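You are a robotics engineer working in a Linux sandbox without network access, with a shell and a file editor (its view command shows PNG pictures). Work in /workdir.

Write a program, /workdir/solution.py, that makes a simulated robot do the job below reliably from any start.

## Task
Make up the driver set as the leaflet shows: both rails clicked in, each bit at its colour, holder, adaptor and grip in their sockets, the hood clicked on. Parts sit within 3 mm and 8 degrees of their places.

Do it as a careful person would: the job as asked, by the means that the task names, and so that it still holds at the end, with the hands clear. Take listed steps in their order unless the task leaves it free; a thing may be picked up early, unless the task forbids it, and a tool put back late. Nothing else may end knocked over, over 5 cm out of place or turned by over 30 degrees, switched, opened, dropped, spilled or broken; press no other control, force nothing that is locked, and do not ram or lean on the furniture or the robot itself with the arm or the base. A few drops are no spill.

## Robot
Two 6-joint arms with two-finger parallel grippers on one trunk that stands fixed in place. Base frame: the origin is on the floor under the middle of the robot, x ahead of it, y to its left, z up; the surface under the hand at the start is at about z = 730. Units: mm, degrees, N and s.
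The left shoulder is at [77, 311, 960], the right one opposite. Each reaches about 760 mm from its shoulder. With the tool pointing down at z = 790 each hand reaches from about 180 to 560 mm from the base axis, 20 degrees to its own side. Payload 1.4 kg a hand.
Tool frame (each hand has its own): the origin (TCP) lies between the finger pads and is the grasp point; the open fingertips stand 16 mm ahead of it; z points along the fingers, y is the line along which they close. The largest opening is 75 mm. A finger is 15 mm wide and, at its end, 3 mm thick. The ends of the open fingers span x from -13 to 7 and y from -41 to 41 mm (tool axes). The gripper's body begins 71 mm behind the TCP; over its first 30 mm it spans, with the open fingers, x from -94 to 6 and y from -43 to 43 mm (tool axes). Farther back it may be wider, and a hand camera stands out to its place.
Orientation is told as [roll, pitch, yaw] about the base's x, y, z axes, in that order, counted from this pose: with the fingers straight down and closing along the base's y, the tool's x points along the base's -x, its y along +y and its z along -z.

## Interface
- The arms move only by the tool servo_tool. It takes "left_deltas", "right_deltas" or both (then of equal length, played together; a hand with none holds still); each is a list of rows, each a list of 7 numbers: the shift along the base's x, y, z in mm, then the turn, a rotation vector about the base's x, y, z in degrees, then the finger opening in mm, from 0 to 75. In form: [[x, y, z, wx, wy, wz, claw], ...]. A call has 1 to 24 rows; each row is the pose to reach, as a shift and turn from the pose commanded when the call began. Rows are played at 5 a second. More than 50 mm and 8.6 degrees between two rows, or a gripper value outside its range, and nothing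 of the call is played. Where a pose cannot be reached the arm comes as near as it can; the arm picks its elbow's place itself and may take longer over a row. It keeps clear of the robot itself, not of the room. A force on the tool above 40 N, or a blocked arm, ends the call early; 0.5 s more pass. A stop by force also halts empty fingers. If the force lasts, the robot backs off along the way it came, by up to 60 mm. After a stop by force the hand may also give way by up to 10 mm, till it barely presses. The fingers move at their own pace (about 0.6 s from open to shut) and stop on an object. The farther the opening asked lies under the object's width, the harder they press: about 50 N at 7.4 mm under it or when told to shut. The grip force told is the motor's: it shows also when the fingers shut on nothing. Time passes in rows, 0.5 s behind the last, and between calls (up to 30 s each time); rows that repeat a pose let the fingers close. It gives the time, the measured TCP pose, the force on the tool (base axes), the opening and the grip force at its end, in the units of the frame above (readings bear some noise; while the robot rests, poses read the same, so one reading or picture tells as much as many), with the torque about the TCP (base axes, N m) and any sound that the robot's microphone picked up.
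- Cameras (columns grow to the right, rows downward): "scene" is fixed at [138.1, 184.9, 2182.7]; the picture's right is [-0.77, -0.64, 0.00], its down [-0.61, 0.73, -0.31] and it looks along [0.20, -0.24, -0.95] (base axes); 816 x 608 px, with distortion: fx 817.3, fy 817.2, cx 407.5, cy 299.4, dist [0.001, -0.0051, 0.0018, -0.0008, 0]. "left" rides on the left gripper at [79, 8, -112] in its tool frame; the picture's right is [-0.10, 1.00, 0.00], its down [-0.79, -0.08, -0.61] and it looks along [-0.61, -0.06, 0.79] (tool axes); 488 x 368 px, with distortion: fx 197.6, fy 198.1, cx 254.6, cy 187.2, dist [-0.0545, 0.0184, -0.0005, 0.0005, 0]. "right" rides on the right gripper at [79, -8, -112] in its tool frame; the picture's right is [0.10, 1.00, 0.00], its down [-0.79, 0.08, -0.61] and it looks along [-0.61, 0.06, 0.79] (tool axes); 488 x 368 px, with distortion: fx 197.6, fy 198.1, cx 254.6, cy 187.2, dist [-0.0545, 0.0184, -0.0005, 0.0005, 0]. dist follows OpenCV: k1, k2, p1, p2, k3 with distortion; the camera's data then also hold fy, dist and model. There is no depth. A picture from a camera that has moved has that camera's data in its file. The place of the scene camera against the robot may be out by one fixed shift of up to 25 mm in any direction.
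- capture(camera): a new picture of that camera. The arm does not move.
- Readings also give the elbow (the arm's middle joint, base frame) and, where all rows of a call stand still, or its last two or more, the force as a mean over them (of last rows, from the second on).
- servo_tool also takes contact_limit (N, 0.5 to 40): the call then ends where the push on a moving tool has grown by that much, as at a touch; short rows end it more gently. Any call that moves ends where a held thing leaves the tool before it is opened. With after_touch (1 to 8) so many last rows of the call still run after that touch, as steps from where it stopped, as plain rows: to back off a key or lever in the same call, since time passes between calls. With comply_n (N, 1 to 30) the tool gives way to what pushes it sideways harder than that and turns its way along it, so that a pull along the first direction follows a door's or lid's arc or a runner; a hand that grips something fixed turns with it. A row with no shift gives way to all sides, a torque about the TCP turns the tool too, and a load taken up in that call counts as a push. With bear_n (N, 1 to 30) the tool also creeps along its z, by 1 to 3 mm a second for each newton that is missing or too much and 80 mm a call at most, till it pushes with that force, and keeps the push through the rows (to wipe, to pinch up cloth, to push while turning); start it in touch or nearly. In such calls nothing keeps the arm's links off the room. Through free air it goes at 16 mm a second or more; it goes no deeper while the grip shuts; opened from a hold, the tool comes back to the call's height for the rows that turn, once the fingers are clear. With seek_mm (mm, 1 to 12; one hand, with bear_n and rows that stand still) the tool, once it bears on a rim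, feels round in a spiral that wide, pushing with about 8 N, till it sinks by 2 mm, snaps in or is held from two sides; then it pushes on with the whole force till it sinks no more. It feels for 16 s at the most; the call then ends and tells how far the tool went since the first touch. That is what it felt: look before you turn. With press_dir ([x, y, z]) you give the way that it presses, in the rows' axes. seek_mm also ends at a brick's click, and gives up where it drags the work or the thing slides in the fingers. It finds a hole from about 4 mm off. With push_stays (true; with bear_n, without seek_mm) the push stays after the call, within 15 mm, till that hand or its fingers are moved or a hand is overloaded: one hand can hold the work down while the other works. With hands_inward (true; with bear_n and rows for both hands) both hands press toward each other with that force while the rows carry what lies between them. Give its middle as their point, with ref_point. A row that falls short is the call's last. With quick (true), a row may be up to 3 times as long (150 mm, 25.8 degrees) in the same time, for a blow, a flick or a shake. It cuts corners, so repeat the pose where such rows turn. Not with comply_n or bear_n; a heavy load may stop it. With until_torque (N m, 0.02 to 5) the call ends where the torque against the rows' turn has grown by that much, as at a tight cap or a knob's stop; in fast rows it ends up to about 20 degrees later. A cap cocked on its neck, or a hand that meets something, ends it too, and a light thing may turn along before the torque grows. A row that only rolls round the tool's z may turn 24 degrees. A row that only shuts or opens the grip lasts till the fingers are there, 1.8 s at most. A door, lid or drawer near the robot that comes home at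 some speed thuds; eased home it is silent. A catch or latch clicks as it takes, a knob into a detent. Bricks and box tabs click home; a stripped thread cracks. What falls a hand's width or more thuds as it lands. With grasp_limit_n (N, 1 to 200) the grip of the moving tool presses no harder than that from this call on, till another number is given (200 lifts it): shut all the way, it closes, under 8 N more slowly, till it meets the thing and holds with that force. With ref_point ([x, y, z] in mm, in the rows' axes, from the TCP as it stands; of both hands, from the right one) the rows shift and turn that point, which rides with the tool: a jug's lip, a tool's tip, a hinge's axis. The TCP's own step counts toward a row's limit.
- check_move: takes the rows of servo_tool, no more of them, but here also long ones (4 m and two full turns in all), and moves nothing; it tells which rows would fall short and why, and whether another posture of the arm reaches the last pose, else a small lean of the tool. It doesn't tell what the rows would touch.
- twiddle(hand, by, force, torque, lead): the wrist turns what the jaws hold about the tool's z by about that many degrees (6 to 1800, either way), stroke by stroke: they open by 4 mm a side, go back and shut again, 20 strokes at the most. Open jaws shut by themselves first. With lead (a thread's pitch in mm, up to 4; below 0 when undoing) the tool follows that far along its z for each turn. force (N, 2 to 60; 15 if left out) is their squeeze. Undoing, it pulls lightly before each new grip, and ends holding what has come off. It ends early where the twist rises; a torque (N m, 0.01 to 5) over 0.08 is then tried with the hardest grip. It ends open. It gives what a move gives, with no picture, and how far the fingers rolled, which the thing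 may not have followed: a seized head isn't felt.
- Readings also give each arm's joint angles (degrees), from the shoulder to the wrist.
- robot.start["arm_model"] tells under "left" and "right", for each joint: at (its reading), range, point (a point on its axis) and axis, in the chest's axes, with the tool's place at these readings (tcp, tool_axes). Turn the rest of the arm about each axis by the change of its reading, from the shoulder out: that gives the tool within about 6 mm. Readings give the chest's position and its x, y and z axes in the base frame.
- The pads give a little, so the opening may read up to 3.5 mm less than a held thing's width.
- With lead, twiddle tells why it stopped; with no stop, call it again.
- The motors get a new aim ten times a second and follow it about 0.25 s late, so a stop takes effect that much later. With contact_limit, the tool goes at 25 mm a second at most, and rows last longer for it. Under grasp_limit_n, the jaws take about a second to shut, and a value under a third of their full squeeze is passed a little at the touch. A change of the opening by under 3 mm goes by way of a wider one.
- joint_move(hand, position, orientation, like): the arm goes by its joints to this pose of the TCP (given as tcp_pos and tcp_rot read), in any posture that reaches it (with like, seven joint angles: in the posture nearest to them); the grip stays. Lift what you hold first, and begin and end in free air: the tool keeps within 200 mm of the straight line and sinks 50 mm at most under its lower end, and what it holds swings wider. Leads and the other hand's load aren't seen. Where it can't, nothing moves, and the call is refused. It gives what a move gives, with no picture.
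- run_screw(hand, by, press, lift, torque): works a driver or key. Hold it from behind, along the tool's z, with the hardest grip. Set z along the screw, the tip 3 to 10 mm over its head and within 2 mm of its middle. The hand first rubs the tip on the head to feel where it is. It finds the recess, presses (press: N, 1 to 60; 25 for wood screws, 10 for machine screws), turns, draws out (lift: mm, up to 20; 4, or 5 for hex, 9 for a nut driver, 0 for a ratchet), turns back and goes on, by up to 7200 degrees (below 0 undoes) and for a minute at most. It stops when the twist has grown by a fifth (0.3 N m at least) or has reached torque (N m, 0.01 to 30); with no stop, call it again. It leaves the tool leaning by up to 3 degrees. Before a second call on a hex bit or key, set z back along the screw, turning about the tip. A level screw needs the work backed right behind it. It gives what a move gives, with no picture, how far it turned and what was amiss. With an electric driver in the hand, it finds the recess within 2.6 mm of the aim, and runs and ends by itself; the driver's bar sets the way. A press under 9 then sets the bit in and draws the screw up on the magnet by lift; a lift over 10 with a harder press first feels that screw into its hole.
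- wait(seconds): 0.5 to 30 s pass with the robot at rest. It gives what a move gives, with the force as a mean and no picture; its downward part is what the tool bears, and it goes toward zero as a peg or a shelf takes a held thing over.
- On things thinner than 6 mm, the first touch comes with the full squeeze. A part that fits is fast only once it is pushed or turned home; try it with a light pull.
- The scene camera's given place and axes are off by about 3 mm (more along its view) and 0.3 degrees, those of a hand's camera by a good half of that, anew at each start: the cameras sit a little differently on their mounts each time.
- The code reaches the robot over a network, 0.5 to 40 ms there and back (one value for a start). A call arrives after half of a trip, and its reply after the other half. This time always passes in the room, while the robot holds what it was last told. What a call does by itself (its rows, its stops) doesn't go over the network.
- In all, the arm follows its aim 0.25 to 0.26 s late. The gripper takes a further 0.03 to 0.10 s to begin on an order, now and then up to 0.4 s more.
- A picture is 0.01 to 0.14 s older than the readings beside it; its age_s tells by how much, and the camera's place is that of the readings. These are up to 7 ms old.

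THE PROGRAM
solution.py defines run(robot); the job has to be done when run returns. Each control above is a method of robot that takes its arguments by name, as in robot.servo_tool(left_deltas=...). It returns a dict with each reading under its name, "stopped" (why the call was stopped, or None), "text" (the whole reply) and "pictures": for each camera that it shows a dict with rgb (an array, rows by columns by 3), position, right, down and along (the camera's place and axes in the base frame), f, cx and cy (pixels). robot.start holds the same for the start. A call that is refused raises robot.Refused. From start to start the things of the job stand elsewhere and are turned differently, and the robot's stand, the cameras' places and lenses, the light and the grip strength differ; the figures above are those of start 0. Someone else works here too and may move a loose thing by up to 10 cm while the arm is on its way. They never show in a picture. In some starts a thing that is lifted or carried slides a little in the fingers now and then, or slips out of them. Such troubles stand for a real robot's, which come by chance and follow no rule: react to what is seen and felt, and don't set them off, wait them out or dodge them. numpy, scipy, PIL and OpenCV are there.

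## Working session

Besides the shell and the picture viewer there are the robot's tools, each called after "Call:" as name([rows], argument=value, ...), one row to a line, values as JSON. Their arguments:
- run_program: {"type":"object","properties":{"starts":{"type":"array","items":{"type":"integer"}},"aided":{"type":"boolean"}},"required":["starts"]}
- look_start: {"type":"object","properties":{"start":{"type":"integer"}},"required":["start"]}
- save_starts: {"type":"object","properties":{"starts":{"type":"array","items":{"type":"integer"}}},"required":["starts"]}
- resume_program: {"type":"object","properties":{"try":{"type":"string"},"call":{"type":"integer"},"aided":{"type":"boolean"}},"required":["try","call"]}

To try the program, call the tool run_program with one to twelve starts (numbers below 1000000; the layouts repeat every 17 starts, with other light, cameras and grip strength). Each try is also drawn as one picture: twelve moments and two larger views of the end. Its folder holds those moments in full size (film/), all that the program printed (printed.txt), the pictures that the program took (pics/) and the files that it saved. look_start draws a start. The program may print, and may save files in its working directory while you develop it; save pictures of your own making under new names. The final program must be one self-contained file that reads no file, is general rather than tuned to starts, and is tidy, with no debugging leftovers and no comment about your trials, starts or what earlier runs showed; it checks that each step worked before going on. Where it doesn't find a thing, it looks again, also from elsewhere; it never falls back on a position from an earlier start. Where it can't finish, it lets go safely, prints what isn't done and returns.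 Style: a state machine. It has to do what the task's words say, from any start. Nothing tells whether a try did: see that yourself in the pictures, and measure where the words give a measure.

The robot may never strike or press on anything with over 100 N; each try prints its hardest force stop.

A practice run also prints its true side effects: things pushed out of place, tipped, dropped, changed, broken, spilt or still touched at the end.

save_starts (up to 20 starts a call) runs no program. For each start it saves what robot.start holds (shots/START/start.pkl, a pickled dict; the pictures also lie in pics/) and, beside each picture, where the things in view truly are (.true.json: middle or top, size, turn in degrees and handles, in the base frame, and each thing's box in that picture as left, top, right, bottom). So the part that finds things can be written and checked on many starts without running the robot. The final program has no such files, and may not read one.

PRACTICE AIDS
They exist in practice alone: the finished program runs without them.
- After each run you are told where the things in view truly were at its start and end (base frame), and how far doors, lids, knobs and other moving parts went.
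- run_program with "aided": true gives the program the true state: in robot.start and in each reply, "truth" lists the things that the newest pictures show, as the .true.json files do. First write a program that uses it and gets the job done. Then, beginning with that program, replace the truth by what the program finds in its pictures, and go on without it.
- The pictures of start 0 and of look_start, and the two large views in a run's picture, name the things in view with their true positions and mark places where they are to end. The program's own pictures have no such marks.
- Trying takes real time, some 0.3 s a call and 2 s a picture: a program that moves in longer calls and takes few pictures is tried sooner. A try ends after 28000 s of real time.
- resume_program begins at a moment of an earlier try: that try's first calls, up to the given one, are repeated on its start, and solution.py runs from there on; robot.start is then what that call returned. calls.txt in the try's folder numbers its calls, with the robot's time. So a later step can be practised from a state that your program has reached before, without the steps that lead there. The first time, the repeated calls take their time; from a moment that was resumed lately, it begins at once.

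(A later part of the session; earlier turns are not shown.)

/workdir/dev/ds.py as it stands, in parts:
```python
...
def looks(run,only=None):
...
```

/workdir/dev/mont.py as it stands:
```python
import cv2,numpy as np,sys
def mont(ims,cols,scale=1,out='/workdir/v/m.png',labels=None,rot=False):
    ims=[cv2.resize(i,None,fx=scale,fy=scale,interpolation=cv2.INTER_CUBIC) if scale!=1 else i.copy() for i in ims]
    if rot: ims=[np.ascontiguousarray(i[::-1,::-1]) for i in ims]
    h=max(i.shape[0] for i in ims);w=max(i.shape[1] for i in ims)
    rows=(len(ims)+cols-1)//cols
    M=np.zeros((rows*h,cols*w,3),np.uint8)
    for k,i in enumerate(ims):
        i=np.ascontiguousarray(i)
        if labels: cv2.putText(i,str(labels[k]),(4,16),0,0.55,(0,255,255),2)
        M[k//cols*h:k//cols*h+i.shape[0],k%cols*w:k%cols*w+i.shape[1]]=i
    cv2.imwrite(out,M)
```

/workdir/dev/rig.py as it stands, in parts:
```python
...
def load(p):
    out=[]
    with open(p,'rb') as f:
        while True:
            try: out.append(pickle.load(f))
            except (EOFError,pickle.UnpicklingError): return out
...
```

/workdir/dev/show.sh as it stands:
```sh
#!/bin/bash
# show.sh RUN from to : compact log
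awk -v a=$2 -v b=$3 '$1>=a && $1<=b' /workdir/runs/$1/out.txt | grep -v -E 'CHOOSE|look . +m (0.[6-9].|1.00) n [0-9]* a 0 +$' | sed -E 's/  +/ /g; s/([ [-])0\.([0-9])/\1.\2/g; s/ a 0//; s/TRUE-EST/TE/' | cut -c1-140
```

```bash
cd /workdir && cat src/30_vision.py src/32_relief.py
```

```text
# ---------------------------------------------------------------------------------------------
# Vision: the edges of the models are matched to the edges in a picture.
# ---------------------------------------------------------------------------------------------

TAP = 0.5                                   # spacing of the readings across an edge, px
TAPS = (np.arange(16) - 7.5) * TAP
NEAR = 15.0                                 # nothing closer to a camera is looked at
GAMMA = 2.2                                 # of the cameras


def slope_filter(count, blur):
    """Takes readings across an edge to their blurred slope."""
    gaps = (np.arange(count - 1)[:, None] - np.arange(count - 1)[None, :]) * TAP
    smooth = np.exp(-0.5 * (gaps / blur) ** 2) * TAP / (blur * np.sqrt(2 * np.pi))
    return (smooth @ np.diff(np.eye(count), axis=0) / TAP).astype(np.float32)


def as_light(colours):
    """Runs of colours as amounts of light, in which a lens blurs evenly, on about their own scale."""
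    level = colours.mean(axis=(-2, -1), keepdims=True) + 8
    return level / GAMMA * ((colours + 8) / level) ** GAMMA


class View:
    """An undistorted picture. Its camera sits at mount on a carrier (a tool) whose pose is frame."""

    def __init__(self, picture, frame=None, mount=None):
        lens = np.array([[picture["f"], 0, picture["cx"]], [0, picture.get("fy", picture["f"]), picture["cy"]],
                         [0, 0, 1]])
        rows, columns = picture["rgb"].shape[:2]
        self.f, self.centre = float(picture["f"]), np.array([picture["cx"] + 16.0, picture["cy"] + 12.0])
        plain = np.array([[self.f, 0, self.centre[0]], [0, self.f, self.centre[1]], [0, 0, 1]])
        mx, my = cv2.initUndistortRectifyMap(lens, np.asarray(picture.get("dist", np.zeros(5)), float), None,
                                             plain, (columns + 32, rows + 24), cv2.CV_32FC1)
        self.image = cv2.remap(picture["rgb"].astype(np.float32), mx, my, cv2.INTER_CUBIC,
                               borderMode=cv2.BORDER_REPLICATE).clip(0, 255)
        self.valid = (mx > 4) & (my > 4) & (mx < columns - 5) & (my < rows - 5)
        self.frame = camera_pose(picture) if frame is None else frame
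        self.mount = np.eye(4) if mount is None else mount
        self.play, self.blurred = None, {}

    @property
    def camera(self):
        return self.frame @ self.mount

    def fixed(self):
        view = copy.copy(self)
        view.play = None
        return view

    def placing(self, body):
        """The pose of a body in the camera's frame."""
        return inverse(self.mount if body.on_hand else self.camera) @ body.frame

    def pixels(self, points):
        return points[..., :2] / np.maximum(points[..., 2:], NEAR) * self.f + self.centre

    def project(self, points):
        return self.pixels(carry(inverse(self.camera), points))

    def inside(self, pixels):
        at = np.clip(np.round(pixels), 0, np.array(self.valid.shape[::-1]) - 1).astype(int)
        return self.valid[at[..., 1], at[..., 0]]

    def read(self, pixels, image=None):
        grid = pixels.astype(np.float32)
        return cv2.remap(self.image if image is None else image, grid[..., 0], grid[..., 1], cv2.INTER_LINEAR,
                         borderMode=cv2.BORDER_REPLICATE)

    def slopes(self, blur):
        """The picture's slopes to the right and downward, scaled so that a clear edge has length 1."""
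        if blur not in self.blurred:
            soft = cv2.GaussianBlur(self.image, (0, 0), blur)
            both = np.dstack([cv2.Sobel(soft, cv2.CV_32F, 1, 0), cv2.Sobel(soft, cv2.CV_32F, 0, 1)]) / 8
            size = np.sqrt(np.sum(both ** 2, axis=2, keepdims=True))
            self.blurred[blur] = both / (size + 7.0 / blur) * self.valid[..., None]
        return self.blurred[blur]

    def ground(self, pixels, height):
        """Where the rays of these pixels meet a level plane."""
        flat = (np.asarray(pixels, float) - self.centre) / self.f
        rays = np.concatenate([flat, np.ones(flat.shape[:-1] + (1,))], -1) @ self.camera[:3, :3].T
        return self.camera[:3, 3] + rays * (height - self.camera[2, 3]) / rays[..., 2:]

    def cast(self, bodies, pixels):
        """What the models show at these pixels: colour, depth, the body's number and its trust."""
        u, v = pixels.reshape(-1, 2).T.astype(np.float32)
        rays = np.c_[(u - self.centre[0]) / self.f, (v - self.centre[1]) / self.f, np.ones(len(u))]
        colour = np.tile(np.float32(UNKNOWN), (len(u), 1))
        depth, owner, trust = np.full(len(u), 1e5), np.full(len(u), -1), np.ones(len(u))
        for number, body in enumerate(bodies):
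            placing = self.placing(body)
            eye = inverse(placing)[:3, 3]
            corners = carry(placing, body.shape.corners)
            drawn, first = self.pixels(corners), body.shape.first_corner
            low, high = np.minimum.reduceat(drawn, first), np.maximum.reduceat(drawn, first)
            cut = np.minimum.reduceat(corners[:, 2], first) < NEAR
            low[cut], high[cut] = -1e5, 1e5
            wanted = ((np.maximum.reduceat(corners[:, 2], first) > NEAR) & (low[:, 0] < u.max())
                      & (high[:, 0] > u.min()) & (low[:, 1] < v.max()) & (high[:, 1] > v.min()))
            for k in np.flatnonzero(wanted):
                piece = body.shape.pieces[k]
                near = np.flatnonzero((u > low[k, 0]) & (u < high[k, 0]) & (v > low[k, 1]) & (v < high[k, 1]))
                if not len(near):
                    continue
                rate = (piece.normals @ placing[:3, :3].T) @ rays[near].T + 1e-12
                reach = (piece.offsets - piece.normals @ eye)[:, None] / rate
                entries = np.where(rate < 0, reach, -1e9)
                entry = entries.max(0)
                hit = (entry < np.where(rate > 0, reach, 1e9).min(0)) & (entry > 0) & (entry < depth[near])
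                near = near[hit]
                colour[near] = piece.colours[entries[:, hit].argmax(0)]
                depth[near], owner[near], trust[near] = entry[hit], number, piece.trust
        size = pixels.shape[:-1]
        return colour.reshape(size + (3,)), depth.reshape(size), owner.reshape(size), trust.reshape(size)


def camera_pose(picture):
    axes = np.column_stack([picture["right"], picture["down"], picture["along"]])
    return pose(picture["position"], Rotation.from_matrix(axes).as_matrix())


class Edges:
    """Points on the model edges that a view should show, with the change of colour across each."""

    def __init__(self, view, bodies, spacing=3.0):
        found = [self.along_edges(view, body, spacing) + (number,) for number, body in enumerate(bodies)
                 if body.used]
        local, seen, across, weight = (np.concatenate([f[k] for f in found]) for k in range(4))
        owner = np.concatenate([np.full(len(f[0]), f[4]) for f in found])
        keep = np.zeros(len(local), bool)
        slope = np.zeros((len(local), len(TAPS) - 1, 3), np.float32)
        pixels = view.pixels(seen)
        if len(local):
            colour, depth, shown, trust = view.cast(bodies, pixels[:, None] + TAPS[:, None] * across[:, None])
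            gap = np.abs(depth[:, 7:9] - seen[:, 2:]) < 1.0 + 2.0 * seen[:, 2:] / view.f
            keep = (gap & (shown[:, 7:9] == owner[:, None])).any(1) & (trust[:, 3:-3].min(1) > 0)
            keep &= np.linalg.norm(colour[:, 7] - colour[:, 8], axis=1) > 12
            slope = slope_filter(len(TAPS), 0.9) @ as_light(colour)
            slope *= np.exp(-0.5 * ((TAPS[1:] - TAP / 2) / 1.6) ** 2).astype(np.float32)[:, None]
        self.local, self.pixels, self.across = local[keep], pixels[keep], across[keep]
        self.weight, self.owner, self.slope = weight[keep], owner[keep], slope[keep]

    @staticmethod
    def along_edges(view, body, spacing):
        shape, placing = body.shape, view.placing(body)
        facing = (shape.normals @ inverse(placing)[:3, 3] > shape.offsets)[shape.faces]
        ends = carry(placing, shape.ends)
        drawn = (facing[:, 0] != facing[:, 1]) | (shape.sharp & facing[:, 0])
        drawn &= (shape.trust > 0) & (ends[:, :, 2].max(1) > NEAR)
        ends, trust = ends[drawn], shape.trust[drawn]
        run = ends[:, 1] - ends[:, 0]
        for k in (0, 1):
            behind = ends[:, k, 2] < NEAR
            ends[behind, k] += run[behind] * ((NEAR - ends[behind, k, 2]) / run[behind, 2])[:, None]
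        flat = view.pixels(ends)
        span = np.linalg.norm(flat[:, 1] - flat[:, 0], axis=1)
        gap = np.where(span > 150, 2.5 * spacing, spacing)
        counts = np.diff(np.floor(np.r_[0, np.cumsum(span / gap)] + 0.5)).astype(int)
        edge = np.repeat(np.arange(len(span)), counts)
        share = (np.arange(len(edge)) - np.repeat(np.cumsum(counts) - counts, counts) + 0.5) / counts[edge]
        near, far = (1 - share) / ends[edge, 0, 2], share / ends[edge, 1, 2]
        seen = (ends[edge, 0] * near[:, None] + ends[edge, 1] * far[:, None]) / (near + far)[:, None]
        across = unit(flat[:, 1] - flat[:, 0])[edge][:, ::-1] * [1, -1]
        keep = view.inside(view.pixels(seen))
        return carry(inverse(placing), seen[keep]), seen[keep], across[keep], trust[edge][keep]

    def match(self, view, reach):
        """For each point: how far across its edge the picture shows it, and how alike (0 to 1)."""
        steps = int(round(reach / TAP))
        line = (np.arange(len(TAPS) + 2 * steps) - 7.5 - steps) * TAP
        colour = view.read(self.pixels[:, None] + line[:, None] * self.across[:, None])
        slope = slope_filter(len(line), 0.5) @ as_light(colour)
        windows = np.lib.stride_tricks.sliding_window_view(slope, len(TAPS) - 1, axis=1)
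        wanted = self.slope / np.linalg.norm(self.slope, axis=(1, 2), keepdims=True)
        answer = np.einsum("nsct,ntc->ns", windows, wanted)
        taper = np.exp(-0.5 * ((TAPS[1:] - TAP / 2) / 2.2) ** 2)
        power = np.einsum("nsct,t->ns", windows ** 2, taper)
        floor = 4.0 + 0.12 * np.linalg.norm(self.slope, axis=(1, 2))[:, None]
        alike = answer / np.sqrt(power + floor ** 2)
        peaks = (answer[:, 1:-1] >= answer[:, :-2]) & (answer[:, 1:-1] >= answer[:, 2:])
        liking = np.where(peaks, alike[:, 1:-1] - 0.12 * (np.arange(1 - steps, steps) / steps) ** 2, -1)
        best, rows = liking.argmax(1) + 1, np.arange(len(liking))
        left, middle, right = (answer[rows, best + k] for k in (-1, 0, 1))
        fine = np.clip((right - left) / np.maximum(2 * (2 * middle - left - right), 1e-6), -0.5, 0.5)
        return (best - steps + fine) * TAP, np.where(liking.max(1) > -1, alike[rows, best], 0).clip(0, 1)

    def motion(self, view, bodies, free):
        """Where the points are drawn now, and how they move in the picture with each free pose."""
        seen = np.zeros((len(self.local), 3))
        moves = np.zeros((len(self.local), 3, 6 * len(free)))
        for number, body in enumerate(bodies):
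            rows = np.flatnonzero(self.owner == number)
            if not len(rows):
                continue
            seen[rows] = carry(view.placing(body), self.local[rows])
            placed = carry(body.frame, self.local[rows])
            back = (view.mount if body.on_hand else view.camera)[:3, :3].T
            for k, item in enumerate(free):
                if item is body or (item is view and not body.on_hand):
                    arm = np.radians(placed - item.frame[:3, 3])
                    spin = np.stack([np.cross(axis, arm) for axis in np.eye(3)], axis=2)
                    both = np.concatenate([np.broadcast_to(np.eye(3), spin.shape), spin], axis=2)
                    moves[rows, :, 6 * k:6 * k + 6] = back @ both * (1 if item is body else -1)
        depth = np.maximum(seen[:, 2], NEAR)[:, None, None]
        return view.pixels(seen), view.f * (moves[:, :2] - seen[:, :2, None] / depth * moves[:, 2:]) / depth


def stiffness(play):
    """Weights of a pose's prior, from six spreads or from a full matrix of weights."""
    play = np.asarray(play, float)
    return np.diag(1 / play ** 2) if play.ndim == 1 else play


def fit(views, bodies, reaches=(4.0, 2.0), priors=None):
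    """Moves the free views and bodies till the models' edges lie on those of the pictures."""
    free = [item for item in views + bodies if item.play is not None]
    priors = priors or {}
    priors = [priors.get(item, item.frame) for item in free]
    held = np.zeros((6 * len(free),) * 2)
    for k, item in enumerate(free):
        held[6 * k:6 * k + 6, 6 * k:6 * k + 6] = stiffness(item.play)
    normal = held
    for reach in reaches:
        found = []
        for view in views:
            edges = Edges(view, bodies)
            if len(edges.local):
                offset, alike = edges.match(view, reach)
                found.append((view, edges, np.sum(edges.pixels * edges.across, axis=1) + offset, alike))
        tally = np.zeros((len(bodies), 2))
        for width in np.linspace(reach + 0.5, max(0.4 * reach, 1.0), 4):
            normal = held.copy()
            pull = held @ np.concatenate([step_between(i.frame, p) for i, p in zip(free, priors)] or [[]])
            tally[:] = 0
            for view, edges, target, alike in found:
                pixels, moves = edges.motion(view, bodies, free)
                slope = np.einsum("nc,nck->nk", edges.across, moves)
                miss = target - np.sum(pixels * edges.across, axis=1)
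                good = np.clip((alike - 0.35) / 0.4, 0, 1)
                weight = edges.weight * good * np.clip(1 - (miss / width) ** 2, 0, 1) ** 2 / (0.5 * width) ** 2
                normal += slope.T @ (slope * weight[:, None])
                pull += slope.T @ (miss * weight)
                np.add.at(tally, edges.owner, edges.weight[:, None] * np.c_[np.ones(len(miss)),
                                                                            good * (np.abs(miss) < 1.0)])
            if free:
                for item, step in zip(free, np.linalg.solve(normal, pull).reshape(-1, 6)):
                    item.frame = nudged(item.frame, step)
    for body, (seen, matched) in zip(bodies, tally):
        body.seen, body.match = seen, matched / max(seen, 1e-6)
    if free:
        spread = np.linalg.inv(normal)
        for k, item in enumerate(free):
            item.spread = spread[6 * k:6 * k + 6, 6 * k:6 * k + 6]


def edge_score(slopes, edges, pixels):
    """For each guess of where the edge points are drawn: how well the picture agrees, up to 1."""
    wanted = unit(edges.slope.sum(1))
    wanted = np.c_[wanted * edges.across[:, :1], wanted * edges.across[:, 1:]] * edges.weight[:, None]
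    at = np.clip(pixels + 0.5, 0, np.array(slopes.shape[1::-1]) - 1).astype(np.int32)
    there = slopes.reshape(-1, 6)[at[..., 1] * slopes.shape[1] + at[..., 0]]
    return there.reshape(len(at), -1) @ wanted.ravel().astype(np.float32) / edges.weight.sum()


def search(view, bodies, item, rounds=(4.0, 2.5, 1.5), seed=0):
    """Tries many poses of one view or body within its play and keeps the one that fits best."""
    edges = Edges(view, bodies, spacing=6.0 if item is view else 2.5)
    if len(edges.local) < 8:
        return
    pixels, moves = edges.motion(view, bodies, [item])
    moves = moves.reshape(-1, 6).astype(np.float32)
    held = stiffness(item.play)
    chance = np.random.default_rng(seed)
    centre, scatter = np.zeros(6), np.linalg.inv(held) * 1.5
    for blur in rounds:
        slopes = view.slopes(blur)
        for _ in range(2):
            steps = np.vstack([centre, chance.multivariate_normal(centre, scatter, 500)])
            drawn = pixels.astype(np.float32) + (steps.astype(np.float32) @ moves.T).reshape(len(steps), -1, 2)
            score = edge_score(slopes, edges, drawn) - 0.002 * np.sum(steps @ held * steps, axis=1)
            best = steps[np.argsort(-score)[:20]]
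            centre, scatter = best[0], np.cov(best.T) + 0.05 * scatter
    item.frame = nudged(item.frame, centre)


def sweep(view, bodies, body, frames, blur):
    """Puts a body at that one of the frames at which its edges fit the picture best."""
    edges, slopes = Edges(view, bodies, spacing=6.0), view.slopes(blur)
    scores = [edge_score(slopes, edges, view.pixels(carry_each(inverse(view.camera) @ some, edges.local)))
              for some in np.array_split(frames, len(frames) // 1000 + 1)]
    body.frame = frames[np.concatenate(scores).argmax()]


# ---------------------------------------------------------------------------------------------
# Free room: a map of heights, and the hand as a cloud of points.
# ---------------------------------------------------------------------------------------------

TIP, TIP_HALF, TIP_THICK = 16.2, 7.3, 3.5   # a fingertip: ahead of the TCP, half its width, its thickness
TRUNK = 200.0, 850.0                        # how far forward and how high the robot's stand is kept clear
MARGINS = ((1, 0.2), (3, 2.5), (9, 8.0), (20, 18.0))        # grades of clearance: sideways, upward


class Relief:
    """How high things stand around the board, as it is and widened by each grade of clearance."""

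    def __init__(self, board, bodies):
        self.corner = np.r_[board.frame[:2, 3] - (400, 750), 0]
        self.height = np.full((850, 1500), board.frame[2, 3] - BOARD_THICK, np.float32)
        self.height[:max(int(TRUNK[0] - self.corner[0]), 0)] = TRUNK[1]
        for body in bodies:
            for piece in body.shape.bulk:
                self.add(piece, shifted(body.frame, -self.corner))
        grown, done, self.grades = self.height, 0, []
        for sideways, upward in MARGINS:
            size = (2 * (sideways - done) + 1,) * 2
            grown = cv2.dilate(grown, cv2.getStructuringElement(cv2.MORPH_ELLIPSE if sideways < 10 else 0, size))
            self.grades.append(grown + np.float32(upward))
            done = sideways
        self.grades = np.array(self.grades)

    def add(self, piece, frame):
        corners = carry(frame, piece.corners)
        low = np.clip(np.floor(corners[:, :2].min(0)), 0, self.height.shape).astype(int)
        high = np.clip(np.ceil(corners[:, :2].max(0)) + 1, 0, self.height.shape).astype(int)
        if (high <= low).any():
            return
        covered = np.zeros(high - low, np.uint8)
        cv2.fillConvexPoly(covered, cv2.convexHull(np.int32((corners[:, 1::-1] - low[::-1]) * 8)), 1, cv2.LINE_8, 3)
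        x, y = np.ogrid[low[0]:high[0], low[1]:high[1]]
        top = np.full(covered.shape, corners[:, 2].max())
        for normal, offset in zip(piece.normals @ frame[:3, :3].T, piece.offsets):
            if normal[2] > 0.3:
                top = np.minimum(top, (offset + normal @ frame[:3, 3] - normal[0] * x - normal[1] * y) / normal[2])
        patch = self.height[low[0]:high[0], low[1]:high[1]]
        np.maximum(patch, top, out=patch, where=covered > 0, casting="unsafe")

    def cells(self, points):
        at = np.clip(points[..., :2] - np.float32(self.corner[:2] - 0.5), 0, np.float32(self.height.shape) - 1)
        return at[..., 0].astype(np.int32), at[..., 1].astype(np.int32)

    def under(self, points):
        return self.height[self.cells(points)]

    def touches(self, points, grade):
        """Which points lack the clearance of their grade."""
        return points[..., 2] < self.grades[(grade, *self.cells(points))]

    def open_places(self, places, radius):
        """Which places have nothing but their own level within this distance."""
        near = lattice(*[np.arange(-radius, radius + 1, 3)] * 2, [0])
        heights = self.under(places[:, None] + near[np.linalg.norm(near, axis=1) <= radius])
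        return (heights.max(1) < places[:, 2] + 1) & (self.under(places) > places[:, 2] - 1)


def hand_cloud():
    """Points on the shut hand, how each moves with the opening, and the grade of clearance it needs."""
    points, sides, grades = [], [], []
    depths, fars, thicks = (-44.5, -12.2, 0, 10, TIP), (-60, -28.3, -17, -8.5, -TIP_HALF), (21.3, 7.3, 5, 3.6, TIP_THICK)
    for side, z in itertools.product((1, -1), (TIP, 12, 7, 2, -4, -12, -22, -33, -44.5)):
        far, thick = np.interp(z, depths, fars), np.interp(z, depths, thicks)
        across = np.linspace(TIP_HALF, far, 4 if z > 0 else 5)
        ring = [(x, side * thick, z) for x in across] + [(x, 0, z) for x in across[[0, -1]]]
        points, sides, grades = points + ring, sides + [side / 2] * len(ring), grades + [int(z < -5)] * len(ring)
    body = [(x, y, z) for x, y, z in lattice(np.linspace(-94, 8, 6), np.linspace(-46, 46, 5), (-64, -100))
            if abs(y) > 40 or abs(x + 43) > 45]
    body += [(50 * np.cos(a) - 44, 50 * np.sin(a), z) for a, z in lattice(np.arange(8) * np.pi / 4, (-140, -190, -240))]
    body += [(79, 0, -112) + turn(-EY * 37.6) @ corner for corner in lattice((-17, 17), (-25, 0, 25), (-22, 3))]
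    body += [(25, 0, -145), (55, 0, -135)]
    return (np.float32(points + body), np.float32(np.outer(sides + [0] * len(body), EY)),
            np.array(grades + [2] * len(body)))


HAND, HAND_SPREAD, HAND_GRADES = hand_cloud()


def hand_at(tools, openings):
    """The hand's cloud at each of these poses and openings."""
    return carry_each(tools, HAND + np.float32(openings).reshape(-1, 1, 1) * HAND_SPREAD)


def upward(tool):
    """The way out of a grasp: as steep as can be in the plane of the pads."""
    return unit(EZ - tool[2, 1] * tool[:3, 1])


def opened(tools, gap):
    """Where a hand with sloping jaws has to be so that its lower finger stays put as they open."""
    return shifted(tools, gap * np.clip(tools[..., 2:3, 1] / 0.25, -1, 1) * tools[..., :3, 1])
```

```bash
cd /workdir && cat src/34_kinds.py; cat dev/t22.py dev/t23.py dev/rig.py dev/ds.py; ls dev runs
```

```text
# ---------------------------------------------------------------------------------------------
# The parts: how each kind can lie, be held and go into its place.
# ---------------------------------------------------------------------------------------------

def jaws_at(point, axes, drop):
    """The tool's pose when its pads hold a point and their lowest corner is that far below it."""
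    x, _, z = -upward(pose(axes=axes)) @ axes
    pad = 4.4 * x
    return pose(point - axes @ (pad, 0, (TIP * z + TIP_HALF * abs(x) - drop - pad * x) / z), axes)


class Grasps:
    """Ways to hold a part: the tool's pose on it, the jaws' width, a cost, whether the part may be seated
    so, and whether this is one of the plain ways that are reckoned with for taking it anew."""

    def __init__(self, rows):
        self.rows = list(rows)
        self.tools, self.widths, self.costs, self.final, self.plain = (np.array(column) for column in zip(*self.rows))

    def only(self, chosen):
        return Grasps(itertools.compress(self.rows, chosen))


class Part(Body):
    """A loose thing. In the case its foot goes to seat, passing the rim of its place at the height entry."""

    def __init__(self, name, shape, seat, entry):
        super().__init__(shape, None)
        self.name, self.seat, self.entry = name, pose(seat, turn(-90 * EZ)), entry
        self.middle, self.span = np.array([0, 0, shape.cloud[:, 2].max() / 2]), np.ptp(shape.cloud[:, 0])
        self.found = self.seated = self.askew = self.keyed = self.racked = False
        self.anchor = self.rail = self.lead_in = self.lost_at = None
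        self.misses, self.tries, self.searches = [], 0, 0

    @property
    def centre(self):
        return carry(self.frame, self.middle)

    def held_by(self, tool, final):
        """The grasp that the jaws end in when they shut at this pose on the part."""
        frame = self.squared(inverse(tool))
        return inverse(frame), self.breadth(frame), 0.0, final, False


class Peg(Part):
    """A round part that is held at its waist. lead_in: how far a six-sided foot goes in at any turn."""

    def __init__(self, name, shape, seat, entry, width, waist, lead_in=None):
        super().__init__(name, shape, seat, entry)
        self.width, self.waist, self.lead_in = width, waist, lead_in
        self.weights = np.array([1, 1, 0.3, 0.25, 0.25, 0.12 if lead_in else 0.02])
        self.lying = pose((-waist, 0, width / 2), turn(90 * EY))
        self.rests = [(np.eye(4), [0]), (self.lying, range(0, 360, 10))]

    def resting_play(self, frame, shift, spin):
        return np.array([shift, shift, 0.1, 0.3, 0.3, 0.01 if frame[2, 2] > 0.9 else spin])

    def breadth(self, frame):
        return self.width

    def seats(self):
        """Turns about its axis at which it may go in."""
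        return level_poses([(0, 0, 0)], range(0, 360, 60 if self.keyed else 20))

    def stages(self):
        """Poses in which it can rest, each with a pose from which it comes to rest so when it is let go."""
        return [(np.eye(4), np.eye(4)), (self.lying, self.lying)]

    def grasps(self):
        rows, radius = [], self.width / 2
        for heading, lean, drop in lattice(range(0, 360, 15), (-10, 0, 10, 20, 30, 40, 50), (9.5, 5.5)):
            tool = jaws_at((0, 0, self.waist), tool_axes(heading, lean), drop)
            rows.append((tool, self.width, 0.8 * (drop < 7), lean >= 0, drop > 7))
        for heading, lean, tilt, floor in lattice((0, 180), (-37, -33, -29, -25, -15, 0, 15, 25, 33, 38),
                                                  (0, 15, -15), (0.5, 2.8)):
            drop = (radius - floor - (radius + TIP_THICK) * abs(np.sin(np.radians(tilt)))) / np.cos(np.radians(tilt))
            if drop > 2.4:
                tool = jaws_at((0, 0, radius), turn(EX * tilt) @ tool_axes(heading, lean), drop)
                rows.append((inverse(self.lying) @ tool, self.width, 0.5 + max(5 - drop, 0), False, tilt == 0))
        return Grasps(rows)

    def squared(self, frame):
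        """A pose in the hand, made such as the shut jaws leave it."""
        waist, axis = carry(frame, (0, 0, self.waist)), frame[:3, 2]
        axes = turn(np.degrees(np.cross(axis, unit(axis * (1, 0, 1))))) @ frame[:3, :3]
        return pose(waist * (1, 0, 1) - axes[:, 2] * self.waist, axes)


class Block(Part):
    """A long box that is held across its width. floor: how far above its foot the fingers have to end."""

    def __init__(self, name, shape, seat, entry, size, floor, rolls=(0,)):
        super().__init__(name, shape, seat, entry)
        self.size, self.width, self.floor = size, size[1], floor
        self.weights = np.array([1, 0.8, 0.3, size[0] / 250, 0.3, size[0] / 140])
        self.faces = [self.rolled(roll) for roll in rolls]
        self.rests = [(face, np.arange(0, 360, 500 / size[0])) for face in self.faces[:2]]

    def rolled(self, angle):
        """Its pose on a floor when it is rolled about its length."""
        cos, sin = np.abs(turn(EX * angle)[1:, 1])
        axes = turn(EX * angle)
        return pose(EZ * (self.size[1] * sin + self.size[2] * cos) / 2 - axes @ self.middle, axes)

    def resting_play(self, frame, shift, spin):
        return np.array([shift, shift, 0.1, 0.1, 0.1, spin * 50 / self.size[0]])

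    def breadth(self, frame):
        """How wide it is between the jaws at this pose in the hand."""
        return self.size[1 + int(abs(frame[1, 2]) > abs(frame[1, 1]))]

    def seats(self):
        return level_poses([(0, 0, 0)], (0, 180))

    def stages(self):
        tipping = [(self.faces[0], self.rolled(roll)) for roll in (34, -34)[:len(self.faces) - 1]]
        return [(face, face) for face in self.faces] + tipping

    def grasps(self):
        rows, leans = [], (-12, 0, 10, 20, 28, 35) + (42,) * (self.size[2] < 30)
        for face in self.faces:
            upright = face is self.faces[0]
            wide, high = self.size[1:] if upright else self.size[:0:-1]
            level = {self.floor: 0.0, max(high - 26, 3.0): 0.0} if upright else {3.0: 0.0, high - 6.0: 0.7}
            for tilt in (0, 8, -8, 15, -15, 21, -21, 26, -26, 30, -30, 34, -34, 37, -37, 40, -40):
                cos, sin, side = np.cos(np.radians(tilt)), np.sin(np.radians(tilt)), np.copysign(0.5, tilt)
                ends = level if tilt == 0 else {max(high - (wide * abs(sin) + 11) / cos - 2, 0.4): 1.0}
                for (floor, cost), heading, lean, along in itertools.product(
                        ends.items(), (0, 180), leans, (0, 9, -9, 18, -18, 33, -33)):
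                    near = np.array([along, -side * wide, floor + TIP_THICK * abs(sin)])
                    rise = high - near[2]
                    width, overlap = wide * cos + rise * abs(sin), rise * cos - wide * abs(sin)
                    if overlap > 1.0 and width < 69:
                        tipped = turn(EX * tilt)
                        point = near + tipped @ (0, side * width, 4)
                        tool = jaws_at(point, tipped @ tool_axes(heading, lean), 4)
                        rows.append((inverse(face) @ tool, width, cost + (along / 24) ** 2 + 12 * sin ** 2 + 8 / overlap,
                                     upright and floor >= self.floor and abs(along) < 20,
                                     tilt == 0 and along == 0))
        return Grasps(rows)

    def squared(self, frame):
        """A pose in the hand, made such as the shut jaws leave it."""
        across = frame[:3, 1 + int(abs(frame[1, 2]) > abs(frame[1, 1]))]
        axes = turn(unit(np.cross(across, EY * across[1])) * angle_between(across, EY * across[1])) @ frame[:3, :3]
        return pose(carry(frame, self.middle) * (1, 0, 1) - axes @ self.middle, axes)


def set_of_parts():
    """The parts in the leaflet's order."""
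    parts = [Block("rail", rail_shape(), (RAIL_X, y, PLATE), 5.1, (88, 16, 14), 7.0, (0, 90, -90)) for y in (47, -47)]
    parts += [Peg(name + " bit", bit_shape(COLOURS[name]), (RAIL_X, y, 8), 12, 12, 31, 3) for name, y in BIT_PLACES.items()]
    parts.append(Peg("holder", holder_shape(), (SOCKET_X, 60, PLATE), 13, 12, 38, 2))
    for number, peg in enumerate(parts[2:]):
        peg.rail, peg.racked = parts[number // 4] if number < 8 else None, True
    return parts + [Peg("adaptor", adaptor_shape(), (SOCKET_X, 0, PLATE), 13, 13, 29, 2),
                    Peg("grip", grip_shape(), (SOCKET_X, -60, PLATE), 11.6, 20, 26),
                    Block("hood", hood_shape(), (LIP_X, 0, PLATE), 6.2, (200, 58, 60), 34.0)]
# replay a run and record what each send asked and got
from lib import *
import hooks,inspect;hooks.S['quiet']=True
from rig import Replay,Halt
run_=sys.argv[1];R=Replay(run_);out=[]
send=Arm.send
def spy(s,commands,claws=None):
    fr=inspect.currentframe().f_back;d=dict(kind=fr.f_code.co_name,up=fr.f_back.f_code.co_name,side=s.side,q0=s.angles.copy(),c0=np.array(s.command),cmds=np.array(commands),n=R.n+1,load=s.load and s.load.name,true0=s.true.copy())
    L=fr.f_locals
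    if d['kind']=='trim': d.update(step=L['step'],wish=L['wish']/L['weights'],point=L['point']-s.sag.shift)
    if d['kind']=='move': d.update(step=L['path'][-1]-s.angles,rest=L['rest'])
    if d['kind']=='press': d.update(step=L['target']-s.angles,force=L['force'],wish=np.array(L['step']),point=L['point']-s.sag.shift)
    send(s,commands,claws);d['q1']=s.angles.copy();d['chain']=0;out.append(d)
Arm.send=spy
try: run(R)
except Halt as e: print(e)
pickle.dump(out,open(f'/workdir/v/sends_{run_}.pkl','wb'))
from lib import *
from plot import *
D=sum([pickle.load(open(f,'rb')) for f in glob.glob('/workdir/v/sends_%s*.pkl'%sys.argv[1])],[])
R=[[],[],[]]
for j in range(6):
    A,B,C=[],[],[]
    for side in('left','right'):
        T=[d for d in D if d['kind']=='trim' and d['side']==side]
        s=np.array([d['step'][j] for d in T]);a=np.array([(d['q1']-d['q0'])[j] for d in T]);A.append((s,a))
        m=np.abs(s)>.04;B.append((np.array([(d['cmds'][2]-d['q0'])[j] for d in T])[m],a[m]))
        T=[d for d in D if d['kind']=='move' and d['side']==side and d['up']=='descend']
        C.append(([d['step'][j] for d in T],[(d['q1']-d['q0']-d['step'])[j] for d in T]))
    R[0].append(panel(A,(-1.6,1.6),(-1.6,1.6),'J%d got vs step'%(j+1),diag=True));R[1].append(panel(B,(-3,3),(-1.6,1.6),'got vs cmd-q0'));R[2].append(panel(C,(-25,25),(-1.6,1.6),'descend err vs step',step=(5,.5)))
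save(R)
# development only: a robot wrapper that logs all calls, and one that plays them back
import pickle,os
class Rig:
    def __init__(s,robot):
        s.robot=robot;s.start=robot.start;s.Refused=robot.Refused;s.last=dict(robot.start);s.f=open('calls.pkl','wb');s.n=0
        pickle.dump(('start',{},dict(robot.start)),s.f)
    def __getattr__(s,name):
        if name.startswith('__') or name=='replay': raise AttributeError(name)
        def call(**kw):
            s.n+=1
            try: o=getattr(s.robot,name)(**kw)
            except s.Refused as e:
                pickle.dump((name,kw,{'refused':str(e)}),s.f);s.f.flush();raise
            s.last=dict(o);pickle.dump((name,kw,s.last),s.f);s.f.flush();return o
        return call
def load(p):
    out=[]
    with open(p,'rb') as f:
        while True:
            try: out.append(pickle.load(f))
            except (EOFError,pickle.UnpicklingError): return out
class Halt(BaseException): pass
class Replay:
    replay=True
    class Refused(Exception): pass
    def __init__(s,run,stop=10**9): s.C=load(f'/workdir/runs/{run}/calls.pkl');s.start=s.last=s.C[0][2];s.n=0;s.stop=stop
    def __getattr__(s,name):
        if name.startswith('__'): raise AttributeError(name)
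        def call(**kw):
            if s.n>=s.stop or s.n+1>=len(s.C): raise Halt('end at %d'%s.n)
            if s.C[s.n+1][0]!=name: raise Halt('diverged at %d: %s, was %s'%(s.n+1,name,s.C[s.n+1][0]))
            s.n+=1;o=s.last=s.C[s.n][2]
            if 'refused' in o: raise s.Refused(o['refused'])
            return o
        return call
from lib import *
from rig import load
import hooks;hooks.S['quiet']=True
TN={'rail':'bit rail','holder':'silver bit holder','adaptor':'gold socket adaptor','grip':'stubby grip','hood':'clear hood'}
def tname(n): return TN.get(n,n.replace(' bit',' collar bit'))
PARTS={p.name:p for p in set_of_parts()};BOARD,CASES,LEAF=board_shape(),case_shape(),leaflet_shape()
def tframe(p,t,flip=1):
    tilt=t.get('tilt',0);ax=turn(EZ*t['yaw'])@(turn(EX*tilt*flip) if isinstance(p,Block) else turn(EY*tilt*flip))
    return pose(np.array(t['centre'])-ax@p.middle,ax)
def looks(run,only=None):
    C=load(f'/workdir/runs/{run}/calls.pkl');s0=int(run.split('start')[1])%17;known={}
    for c in C:
        for t in c[2].get('truth',[]) or []:
            if 'centre' in t: known[(t['name'],*np.round(t['centre']))]=t
    for s in load(f'/workdir/runs/{run}/shots.pkl'):
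        if only and s['n'] not in only: continue
        v=View(C[s['n']][2]['pictures'][s['side']],s['frame'],s['mount']);M=s['fixed'][0]@pose(-np.array(CASE[s0]+(740,)))
        B=[Body(BOARD,s['fixed'][0]),Body(CASES,s['fixed'][1]),Body(LEAF,s['fixed'][2],used=False),Body(finger_shape(s['opening']),np.eye(4),on_hand=True,used=False)]
        K=[Body(PARTS[n].shape,f,None,h,u) for n,f,h,u,_,_ in s['parts']]
        T=[(n,M@tframe(p,t),t) for n,p in PARTS.items() for t in known.values() if t['name']==tname(n)]
        yield s,v,B,K,T
RUNS14=[f'014_start{k}' for k in(4,8,15,0,12,7,14,16)]
if __name__=='__main__':
    run,ks,sc=sys.argv[1],eval(sys.argv[2]),float(sys.argv[3]);crop=eval(sys.argv[5]) if len(sys.argv)>5 else None;raw=len(sys.argv)>6
    ims=[];L=[]
    for s,v,B,K,T in looks(run,ks):
        if raw: B=[Body(BOARD,pose((0,0,-1e4)))];K=[]
        ims.append(overlay(v,B+K,sc,crop));L.append(s['n'])
    mont(ims,int(sys.argv[4]),1,'/workdir/v/a.png',L)
dev:
__pycache__
arm_old.py
base0.py
bundle.py
calls.py
chain_old.py
ds.py
hooks.py
kin.py
lib.py
limit.txt
mont.py
ov.py
plot.py
pmodel.py
rig.py
show.py
show.sh
t1.py
t10.py
t11.py
t12.py
t13.py
t14.py
t15.py
t16.py
t17.py
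t18.py
t19.py
t2.py
t20.py
t21.py
t22.py
t23.py
t3.py
t4.py
t5.py
t6.py
t7.py
t8.py
t9.py
top.py
x2.py
x3.py
x4.py
xarm.py

runs:
002_start0
003_start1
003_start13
003_start3
003_start4
003_start6
003_start8
004_start1
004_start9
005_start1
006_start1
006_start5
007_start11
008_start11
009_start11
010_start11
010_start16
010_start6
010_start9
011_start13
011_start4
012_start1
012_start18
012_start27
012_start7
014_start0
014_start12
014_start14
014_start15
014_start16
014_start4
014_start7
014_start8
015_start0
015_start1
016_start0
016_start1
016_start9
```

```bash
cd /workdir && dev/show.sh 016_start1 478 500; cat dev/lib.py dev/plot.py dev/calls.py; cd dev; python3 ds.py 016_start1 'list(range(484,498))' 1.2 3 None
```

```text
478 look r m .88 n 745 held .92 TE [1.21 -.58 -1.06] tilt 0/0
478 push 7 1 .00 -> [-.98 .11 8.2 -.05 .23 -2.3] [-5.2 -4.8 .30] snap
480 look r m .88 n 745 held .98 TE [1.19 -.58 -.72] tilt 0/0
480 push 8.70 3 .00 -> [-.94 .20 .86 -.11 .29 -2.3] [2.6 2.6 7.5] snap
480 LET_GO holder right
484 check holder [.01 -.06 -.28 .56 .35 .01] 26.05 .95
484 APPROACH adaptor right
484 pick right l29 t0 True [75.0]
486 GRASP adaptor right
488 align [2.9 1.19 .68 .09 -.50 -.04] 2.28
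490 align [2.8 1.25 .78 -.07 -.08 .39] 2.22
492 align [1.8 .96 .80 -.23 -.05 .07] 1.54
494 align [1.15 .98 .73 -.38 .43 .22] 1.19
495 shut .00 [17.0 -.00 31.9]
495 SETBACK the jaws are empty
495 END cpu 90 real 923
import glob,pickle,json,sys,time,os
for _f in sorted(glob.glob('/workdir/src/*.py')): exec(compile(open(_f).read(),_f,'exec'))
from mont import mont
np.set_printoptions(precision=2,suppress=True,linewidth=180)
CASE={0:(520,-130),1:(470,-80),2:(520,-30),3:(470,-130),4:(470,-80),5:(520,-80),6:(470,-130),7:(470,20),8:(470,-80),9:(470,-30),10:(470,-30),11:(470,20),12:(520,20),13:(470,-80),14:(520,-130),15:(470,-130),16:(470,20)}
def tcp(o,side): return pose(o[side+'_tcp_pos'],Rotation.from_euler('xyz',o[side+'_tcp_rot'],degrees=True).as_matrix()@TOOL_DOWN)
def overlay(view,bodies,scale=3,crop=None,rot=True,gamma=0.8):
    im=(255*(view.image/255)**gamma).astype(np.uint8)[:,:,::-1]
    im=cv2.resize(im,None,fx=scale,fy=scale,interpolation=cv2.INTER_CUBIC)
    e=Edges(view,bodies)
    if len(e.local):
        off,al=e.match(view,2.)
        for p,o,a in zip(e.pixels,off,al):
            c=(0,255,0) if a>.55 and abs(o)<.5 else (0,255,255) if a>.55 and abs(o)<1 else (0,0,255)
            cv2.circle(im,tuple(np.round(((p+.5)*scale-.5)*4).astype(int)),4,c,-1,cv2.LINE_AA,2)
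    if crop is not None:
        x0,y0,x1,y1=[max(0,int(v*scale)) for v in crop];im=im[y0:y1,x0:x1]
    return np.ascontiguousarray(im[::-1,::-1] if rot else im)
import cv2,numpy as np
def panel(sets,xl,yl,title='',size=(300,280),diag=False,step=None):
    W,H=size;im=np.full((H,W,3),255,np.uint8);f=lambda x,y:(int((x-xl[0])/(xl[1]-xl[0])*W),int(H-(y-yl[0])/(yl[1]-yl[0])*H))
    sx,sy=step or (.5,.5)
    for x in np.arange(np.ceil(xl[0]/sx)*sx,xl[1],sx): cv2.line(im,f(x,yl[0]),f(x,yl[1]),(120,)*3 if abs(x)<1e-6 else (225,)*3)
    for y in np.arange(np.ceil(yl[0]/sy)*sy,yl[1],sy): cv2.line(im,f(xl[0],y),f(xl[1],y),(120,)*3 if abs(y)<1e-6 else (225,)*3)
    if diag: cv2.line(im,f(-9,-9),f(9,9),(0,160,0))
    for (X,Y),c in zip(sets,((0,0,220),(220,0,0),(0,150,0),(0,140,255),(160,0,160),(0,0,0))):
        for x,y in zip(X,Y): cv2.circle(im,f(x,y),2,c,-1)
    cv2.putText(im,title,(3,13),0,.45,(0,0,0),1);cv2.rectangle(im,(0,0),(W-1,H-1),(0,0,0));return im
def save(rows): cv2.imwrite('/workdir/v/a.png',np.vstack([np.hstack(r) for r in rows]))
from lib import *
from rig import load
C=load(f'/workdir/runs/{sys.argv[1]}/calls.pkl');a,b=int(sys.argv[2]),int(sys.argv[3])
for i,(n,kw,o) in enumerate(C):
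    if a<=i<=b and n!='capture' and 'text' in o:
        side=kw.get('hand') or ('left' if 'left_deltas' in kw else 'right')
        t=o['text'].split('chest axes')[-1].split('\n',1);t=t[1].replace('\n',' | ')[:150] if len(t)>1 else ''
        print(i,n[:5],side[0],o['t'],len(kw.get(side+'_deltas',[])),o[side+'_tcp_pos'],o[side+'_contact_force'],o[side+'_opening'],t)
```

View /workdir/v/a.png

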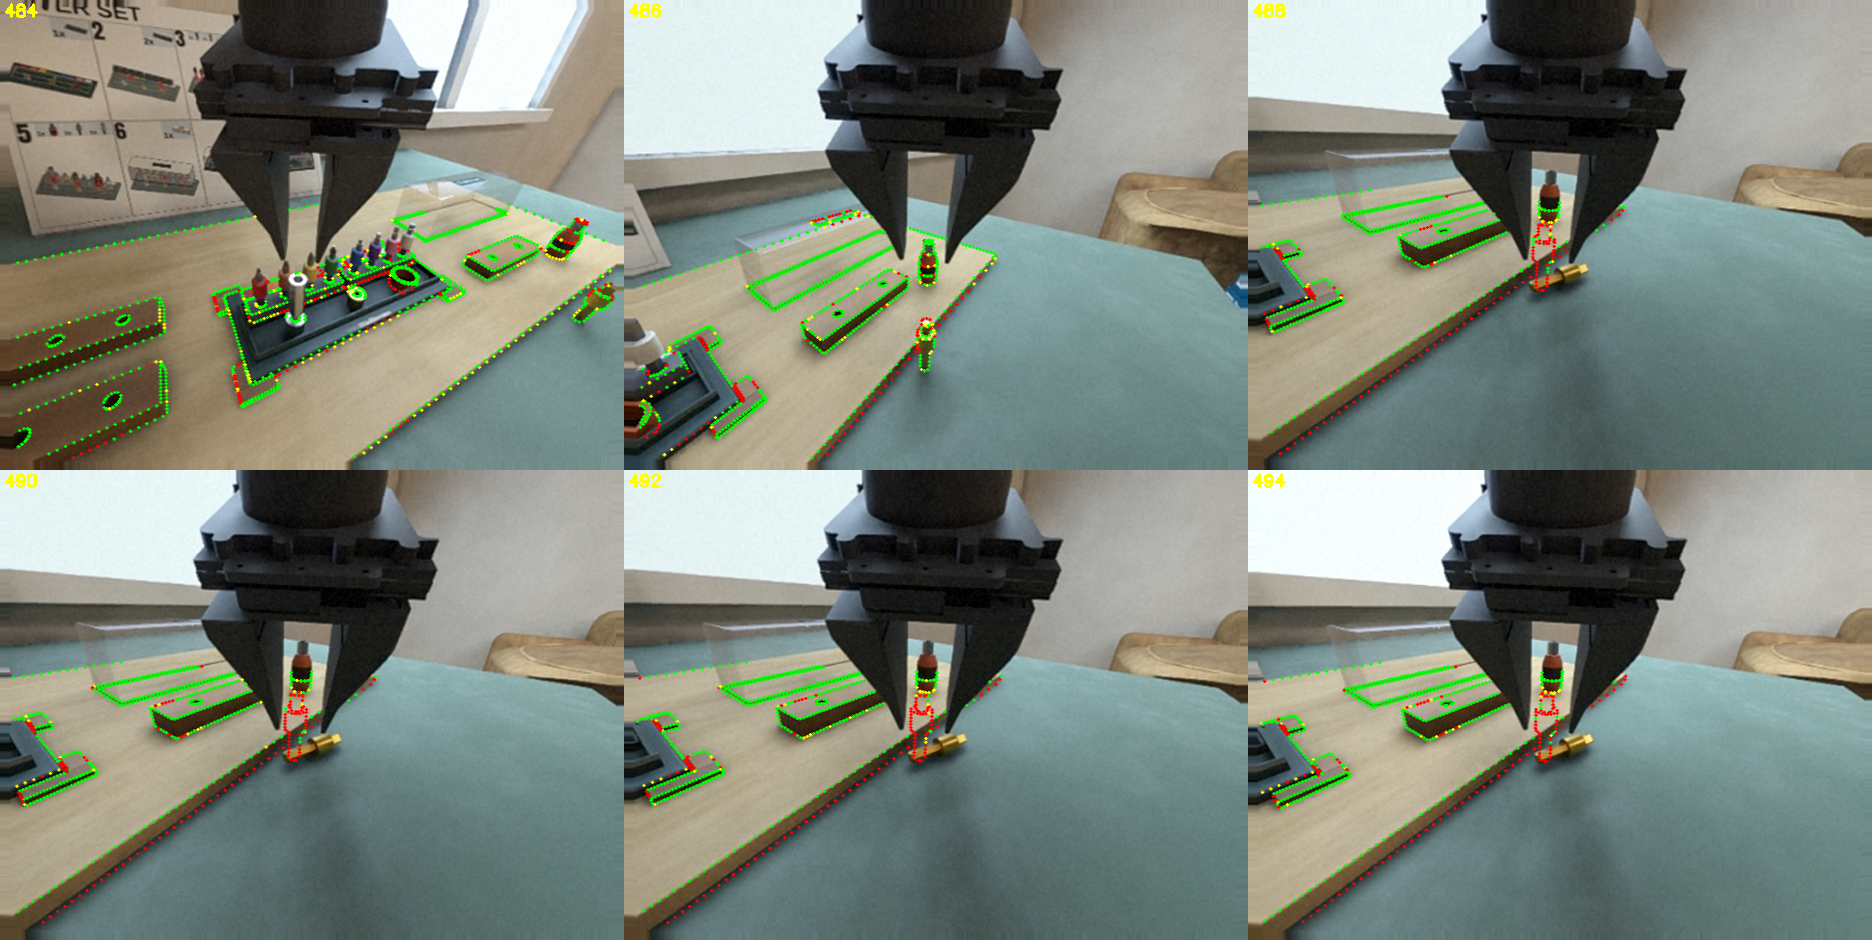

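```bash
cd /workdir/dev && cat > t24.py <<'E'
from lib import *
from rig import load
from ds import *
C=load('/workdir/runs/016_start1/calls.pkl')
last=None
for i,c in enumerate(C):
    for t in c[2].get('truth',[]) or []:
        if t['name'] in('gold socket adaptor',) and t!=last: last=t;print(i,{k:v for k,v in t.items() if k!='box'}) if i<3 or i>482 else 0
        if i==0 and 'board' in t['name']: print(t)
for s,v,B,K,T in looks('016_start1',[486,488,490]):
    print(s['n'],s['opening'],s['frame'][:3,3],[ (n,f[:3,3],se,m) for n,f,h,u,se,m in s['parts'] if n=='adaptor'],[(f[:3,3]) for n,f,t in T if n=='adaptor'])
    print(s['frame'][:3,:3])
print(np.array(C[487][1]['right_deltas']))
E
python3 t24.py; python3 calls.py 016_start1 484 495
```

```text
0 {'name': 'gold socket adaptor', 'centre': [356.0, -278.0, 752.0], 'size': [13.0, 13.0, 45.0], 'yaw': -84.0, 'tilt': 0, 'foot_top_z': [730.0, 775.0]}
{'name': 'driver set board', 'centre': [510.0, -80.0, 742.0], 'size': [800.0, 280.0, 24.0], 'yaw': -90.0, 'tilt': 0, 'foot_top_z': [730.0, 754.0]}
487 {'name': 'gold socket adaptor', 'centre': [349.0, -288.0, 736.0], 'size': [13.0, 13.0, 45.0], 'yaw': -20.0, 'tilt': 90, 'foot_top_z': [727.0, 746.0]}
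486 25.7 [ 363.91 -271.05  841.9 ] [('adaptor', array([ 363.29, -275.55,  730.15]), np.float64(39.799999999999976), np.float64(0.7705950833794848))] [array([ 363.22, -275.1 ,  729.5 ]), array([ 335.08, -277.4 ,  736.  ])]
[[-0.43  0.86  0.26]
 [ 0.76  0.5  -0.42]
 [-0.49  0.02 -0.87]]
488 25.7 [ 360.42 -274.18  766.66] [('adaptor', array([ 364.32, -274.63,  730.14]), np.float64(49.99999999999997), np.float64(0.16687352344647463))] [array([ 363.22, -275.1 ,  729.5 ]), array([ 335.08, -277.4 ,  736.  ])]
[[-0.44  0.87  0.24]
 [ 0.75  0.5  -0.43]
 [-0.49 -0.01 -0.87]]
490 25.7 [ 361.25 -273.97  766.55] [('adaptor', array([ 364.99, -274.36,  730.14]), np.float64(48.99999999999997), np.float64(0.18471289201194077))] [array([ 363.22, -275.1 ,  729.5 ]), array([ 335.08, -277.4 ,  736.  ])]
[[-0.43  0.87  0.24]
 [ 0.76  0.49 -0.43]
 [-0.49 -0.   -0.87]]
[[ -6.32  -6.28 -23.61  -1.35   2.61   0.24  26.  ]
 [ -6.76  -6.25 -42.09  -1.3    2.59   0.14  26.  ]
 [ -7.11  -5.03 -60.63  -1.15   2.45   0.08  26.  ]
 [ -7.41  -4.24 -72.66  -0.96   2.4    0.02  26.  ]
 [ -7.52  -3.73 -78.13  -0.87   2.36  -0.01  26.  ]
 [ -7.61  -3.51 -80.61  -0.83   2.34  -0.03  26.  ]
 [ -7.61  -3.51 -80.61  -0.83   2.34  -0.03  26.  ]
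 [ -2.68  -1.64 -74.88  -0.3    1.45   0.03  26.  ]]
485 servo r 616.9 13 [358.3, -273.5, 845.8] [1.5, 1.1, 1.1] 25.7 
487 servo r 619.4 8 [353.7, -275.5, 770.5] [0.9, 0.2, 0.6] 25.7 
489 servo r 621.1 5 [354.5, -274.6, 770.8] [1.3, -0.6, -0.9] 25.7 
491 servo r 622.8 5 [354.9, -274.3, 771.0] [1.7, 1.2, -0.5] 25.7 
493 servo r 624.5 5 [356.4, -273.5, 771.0] [0.1, -0.6, -1.0] 25.7 
495 servo r 625.6 1 [356.5, -274.4, 771.0] [1.6, 0.9, -1.4] 0.0 
```

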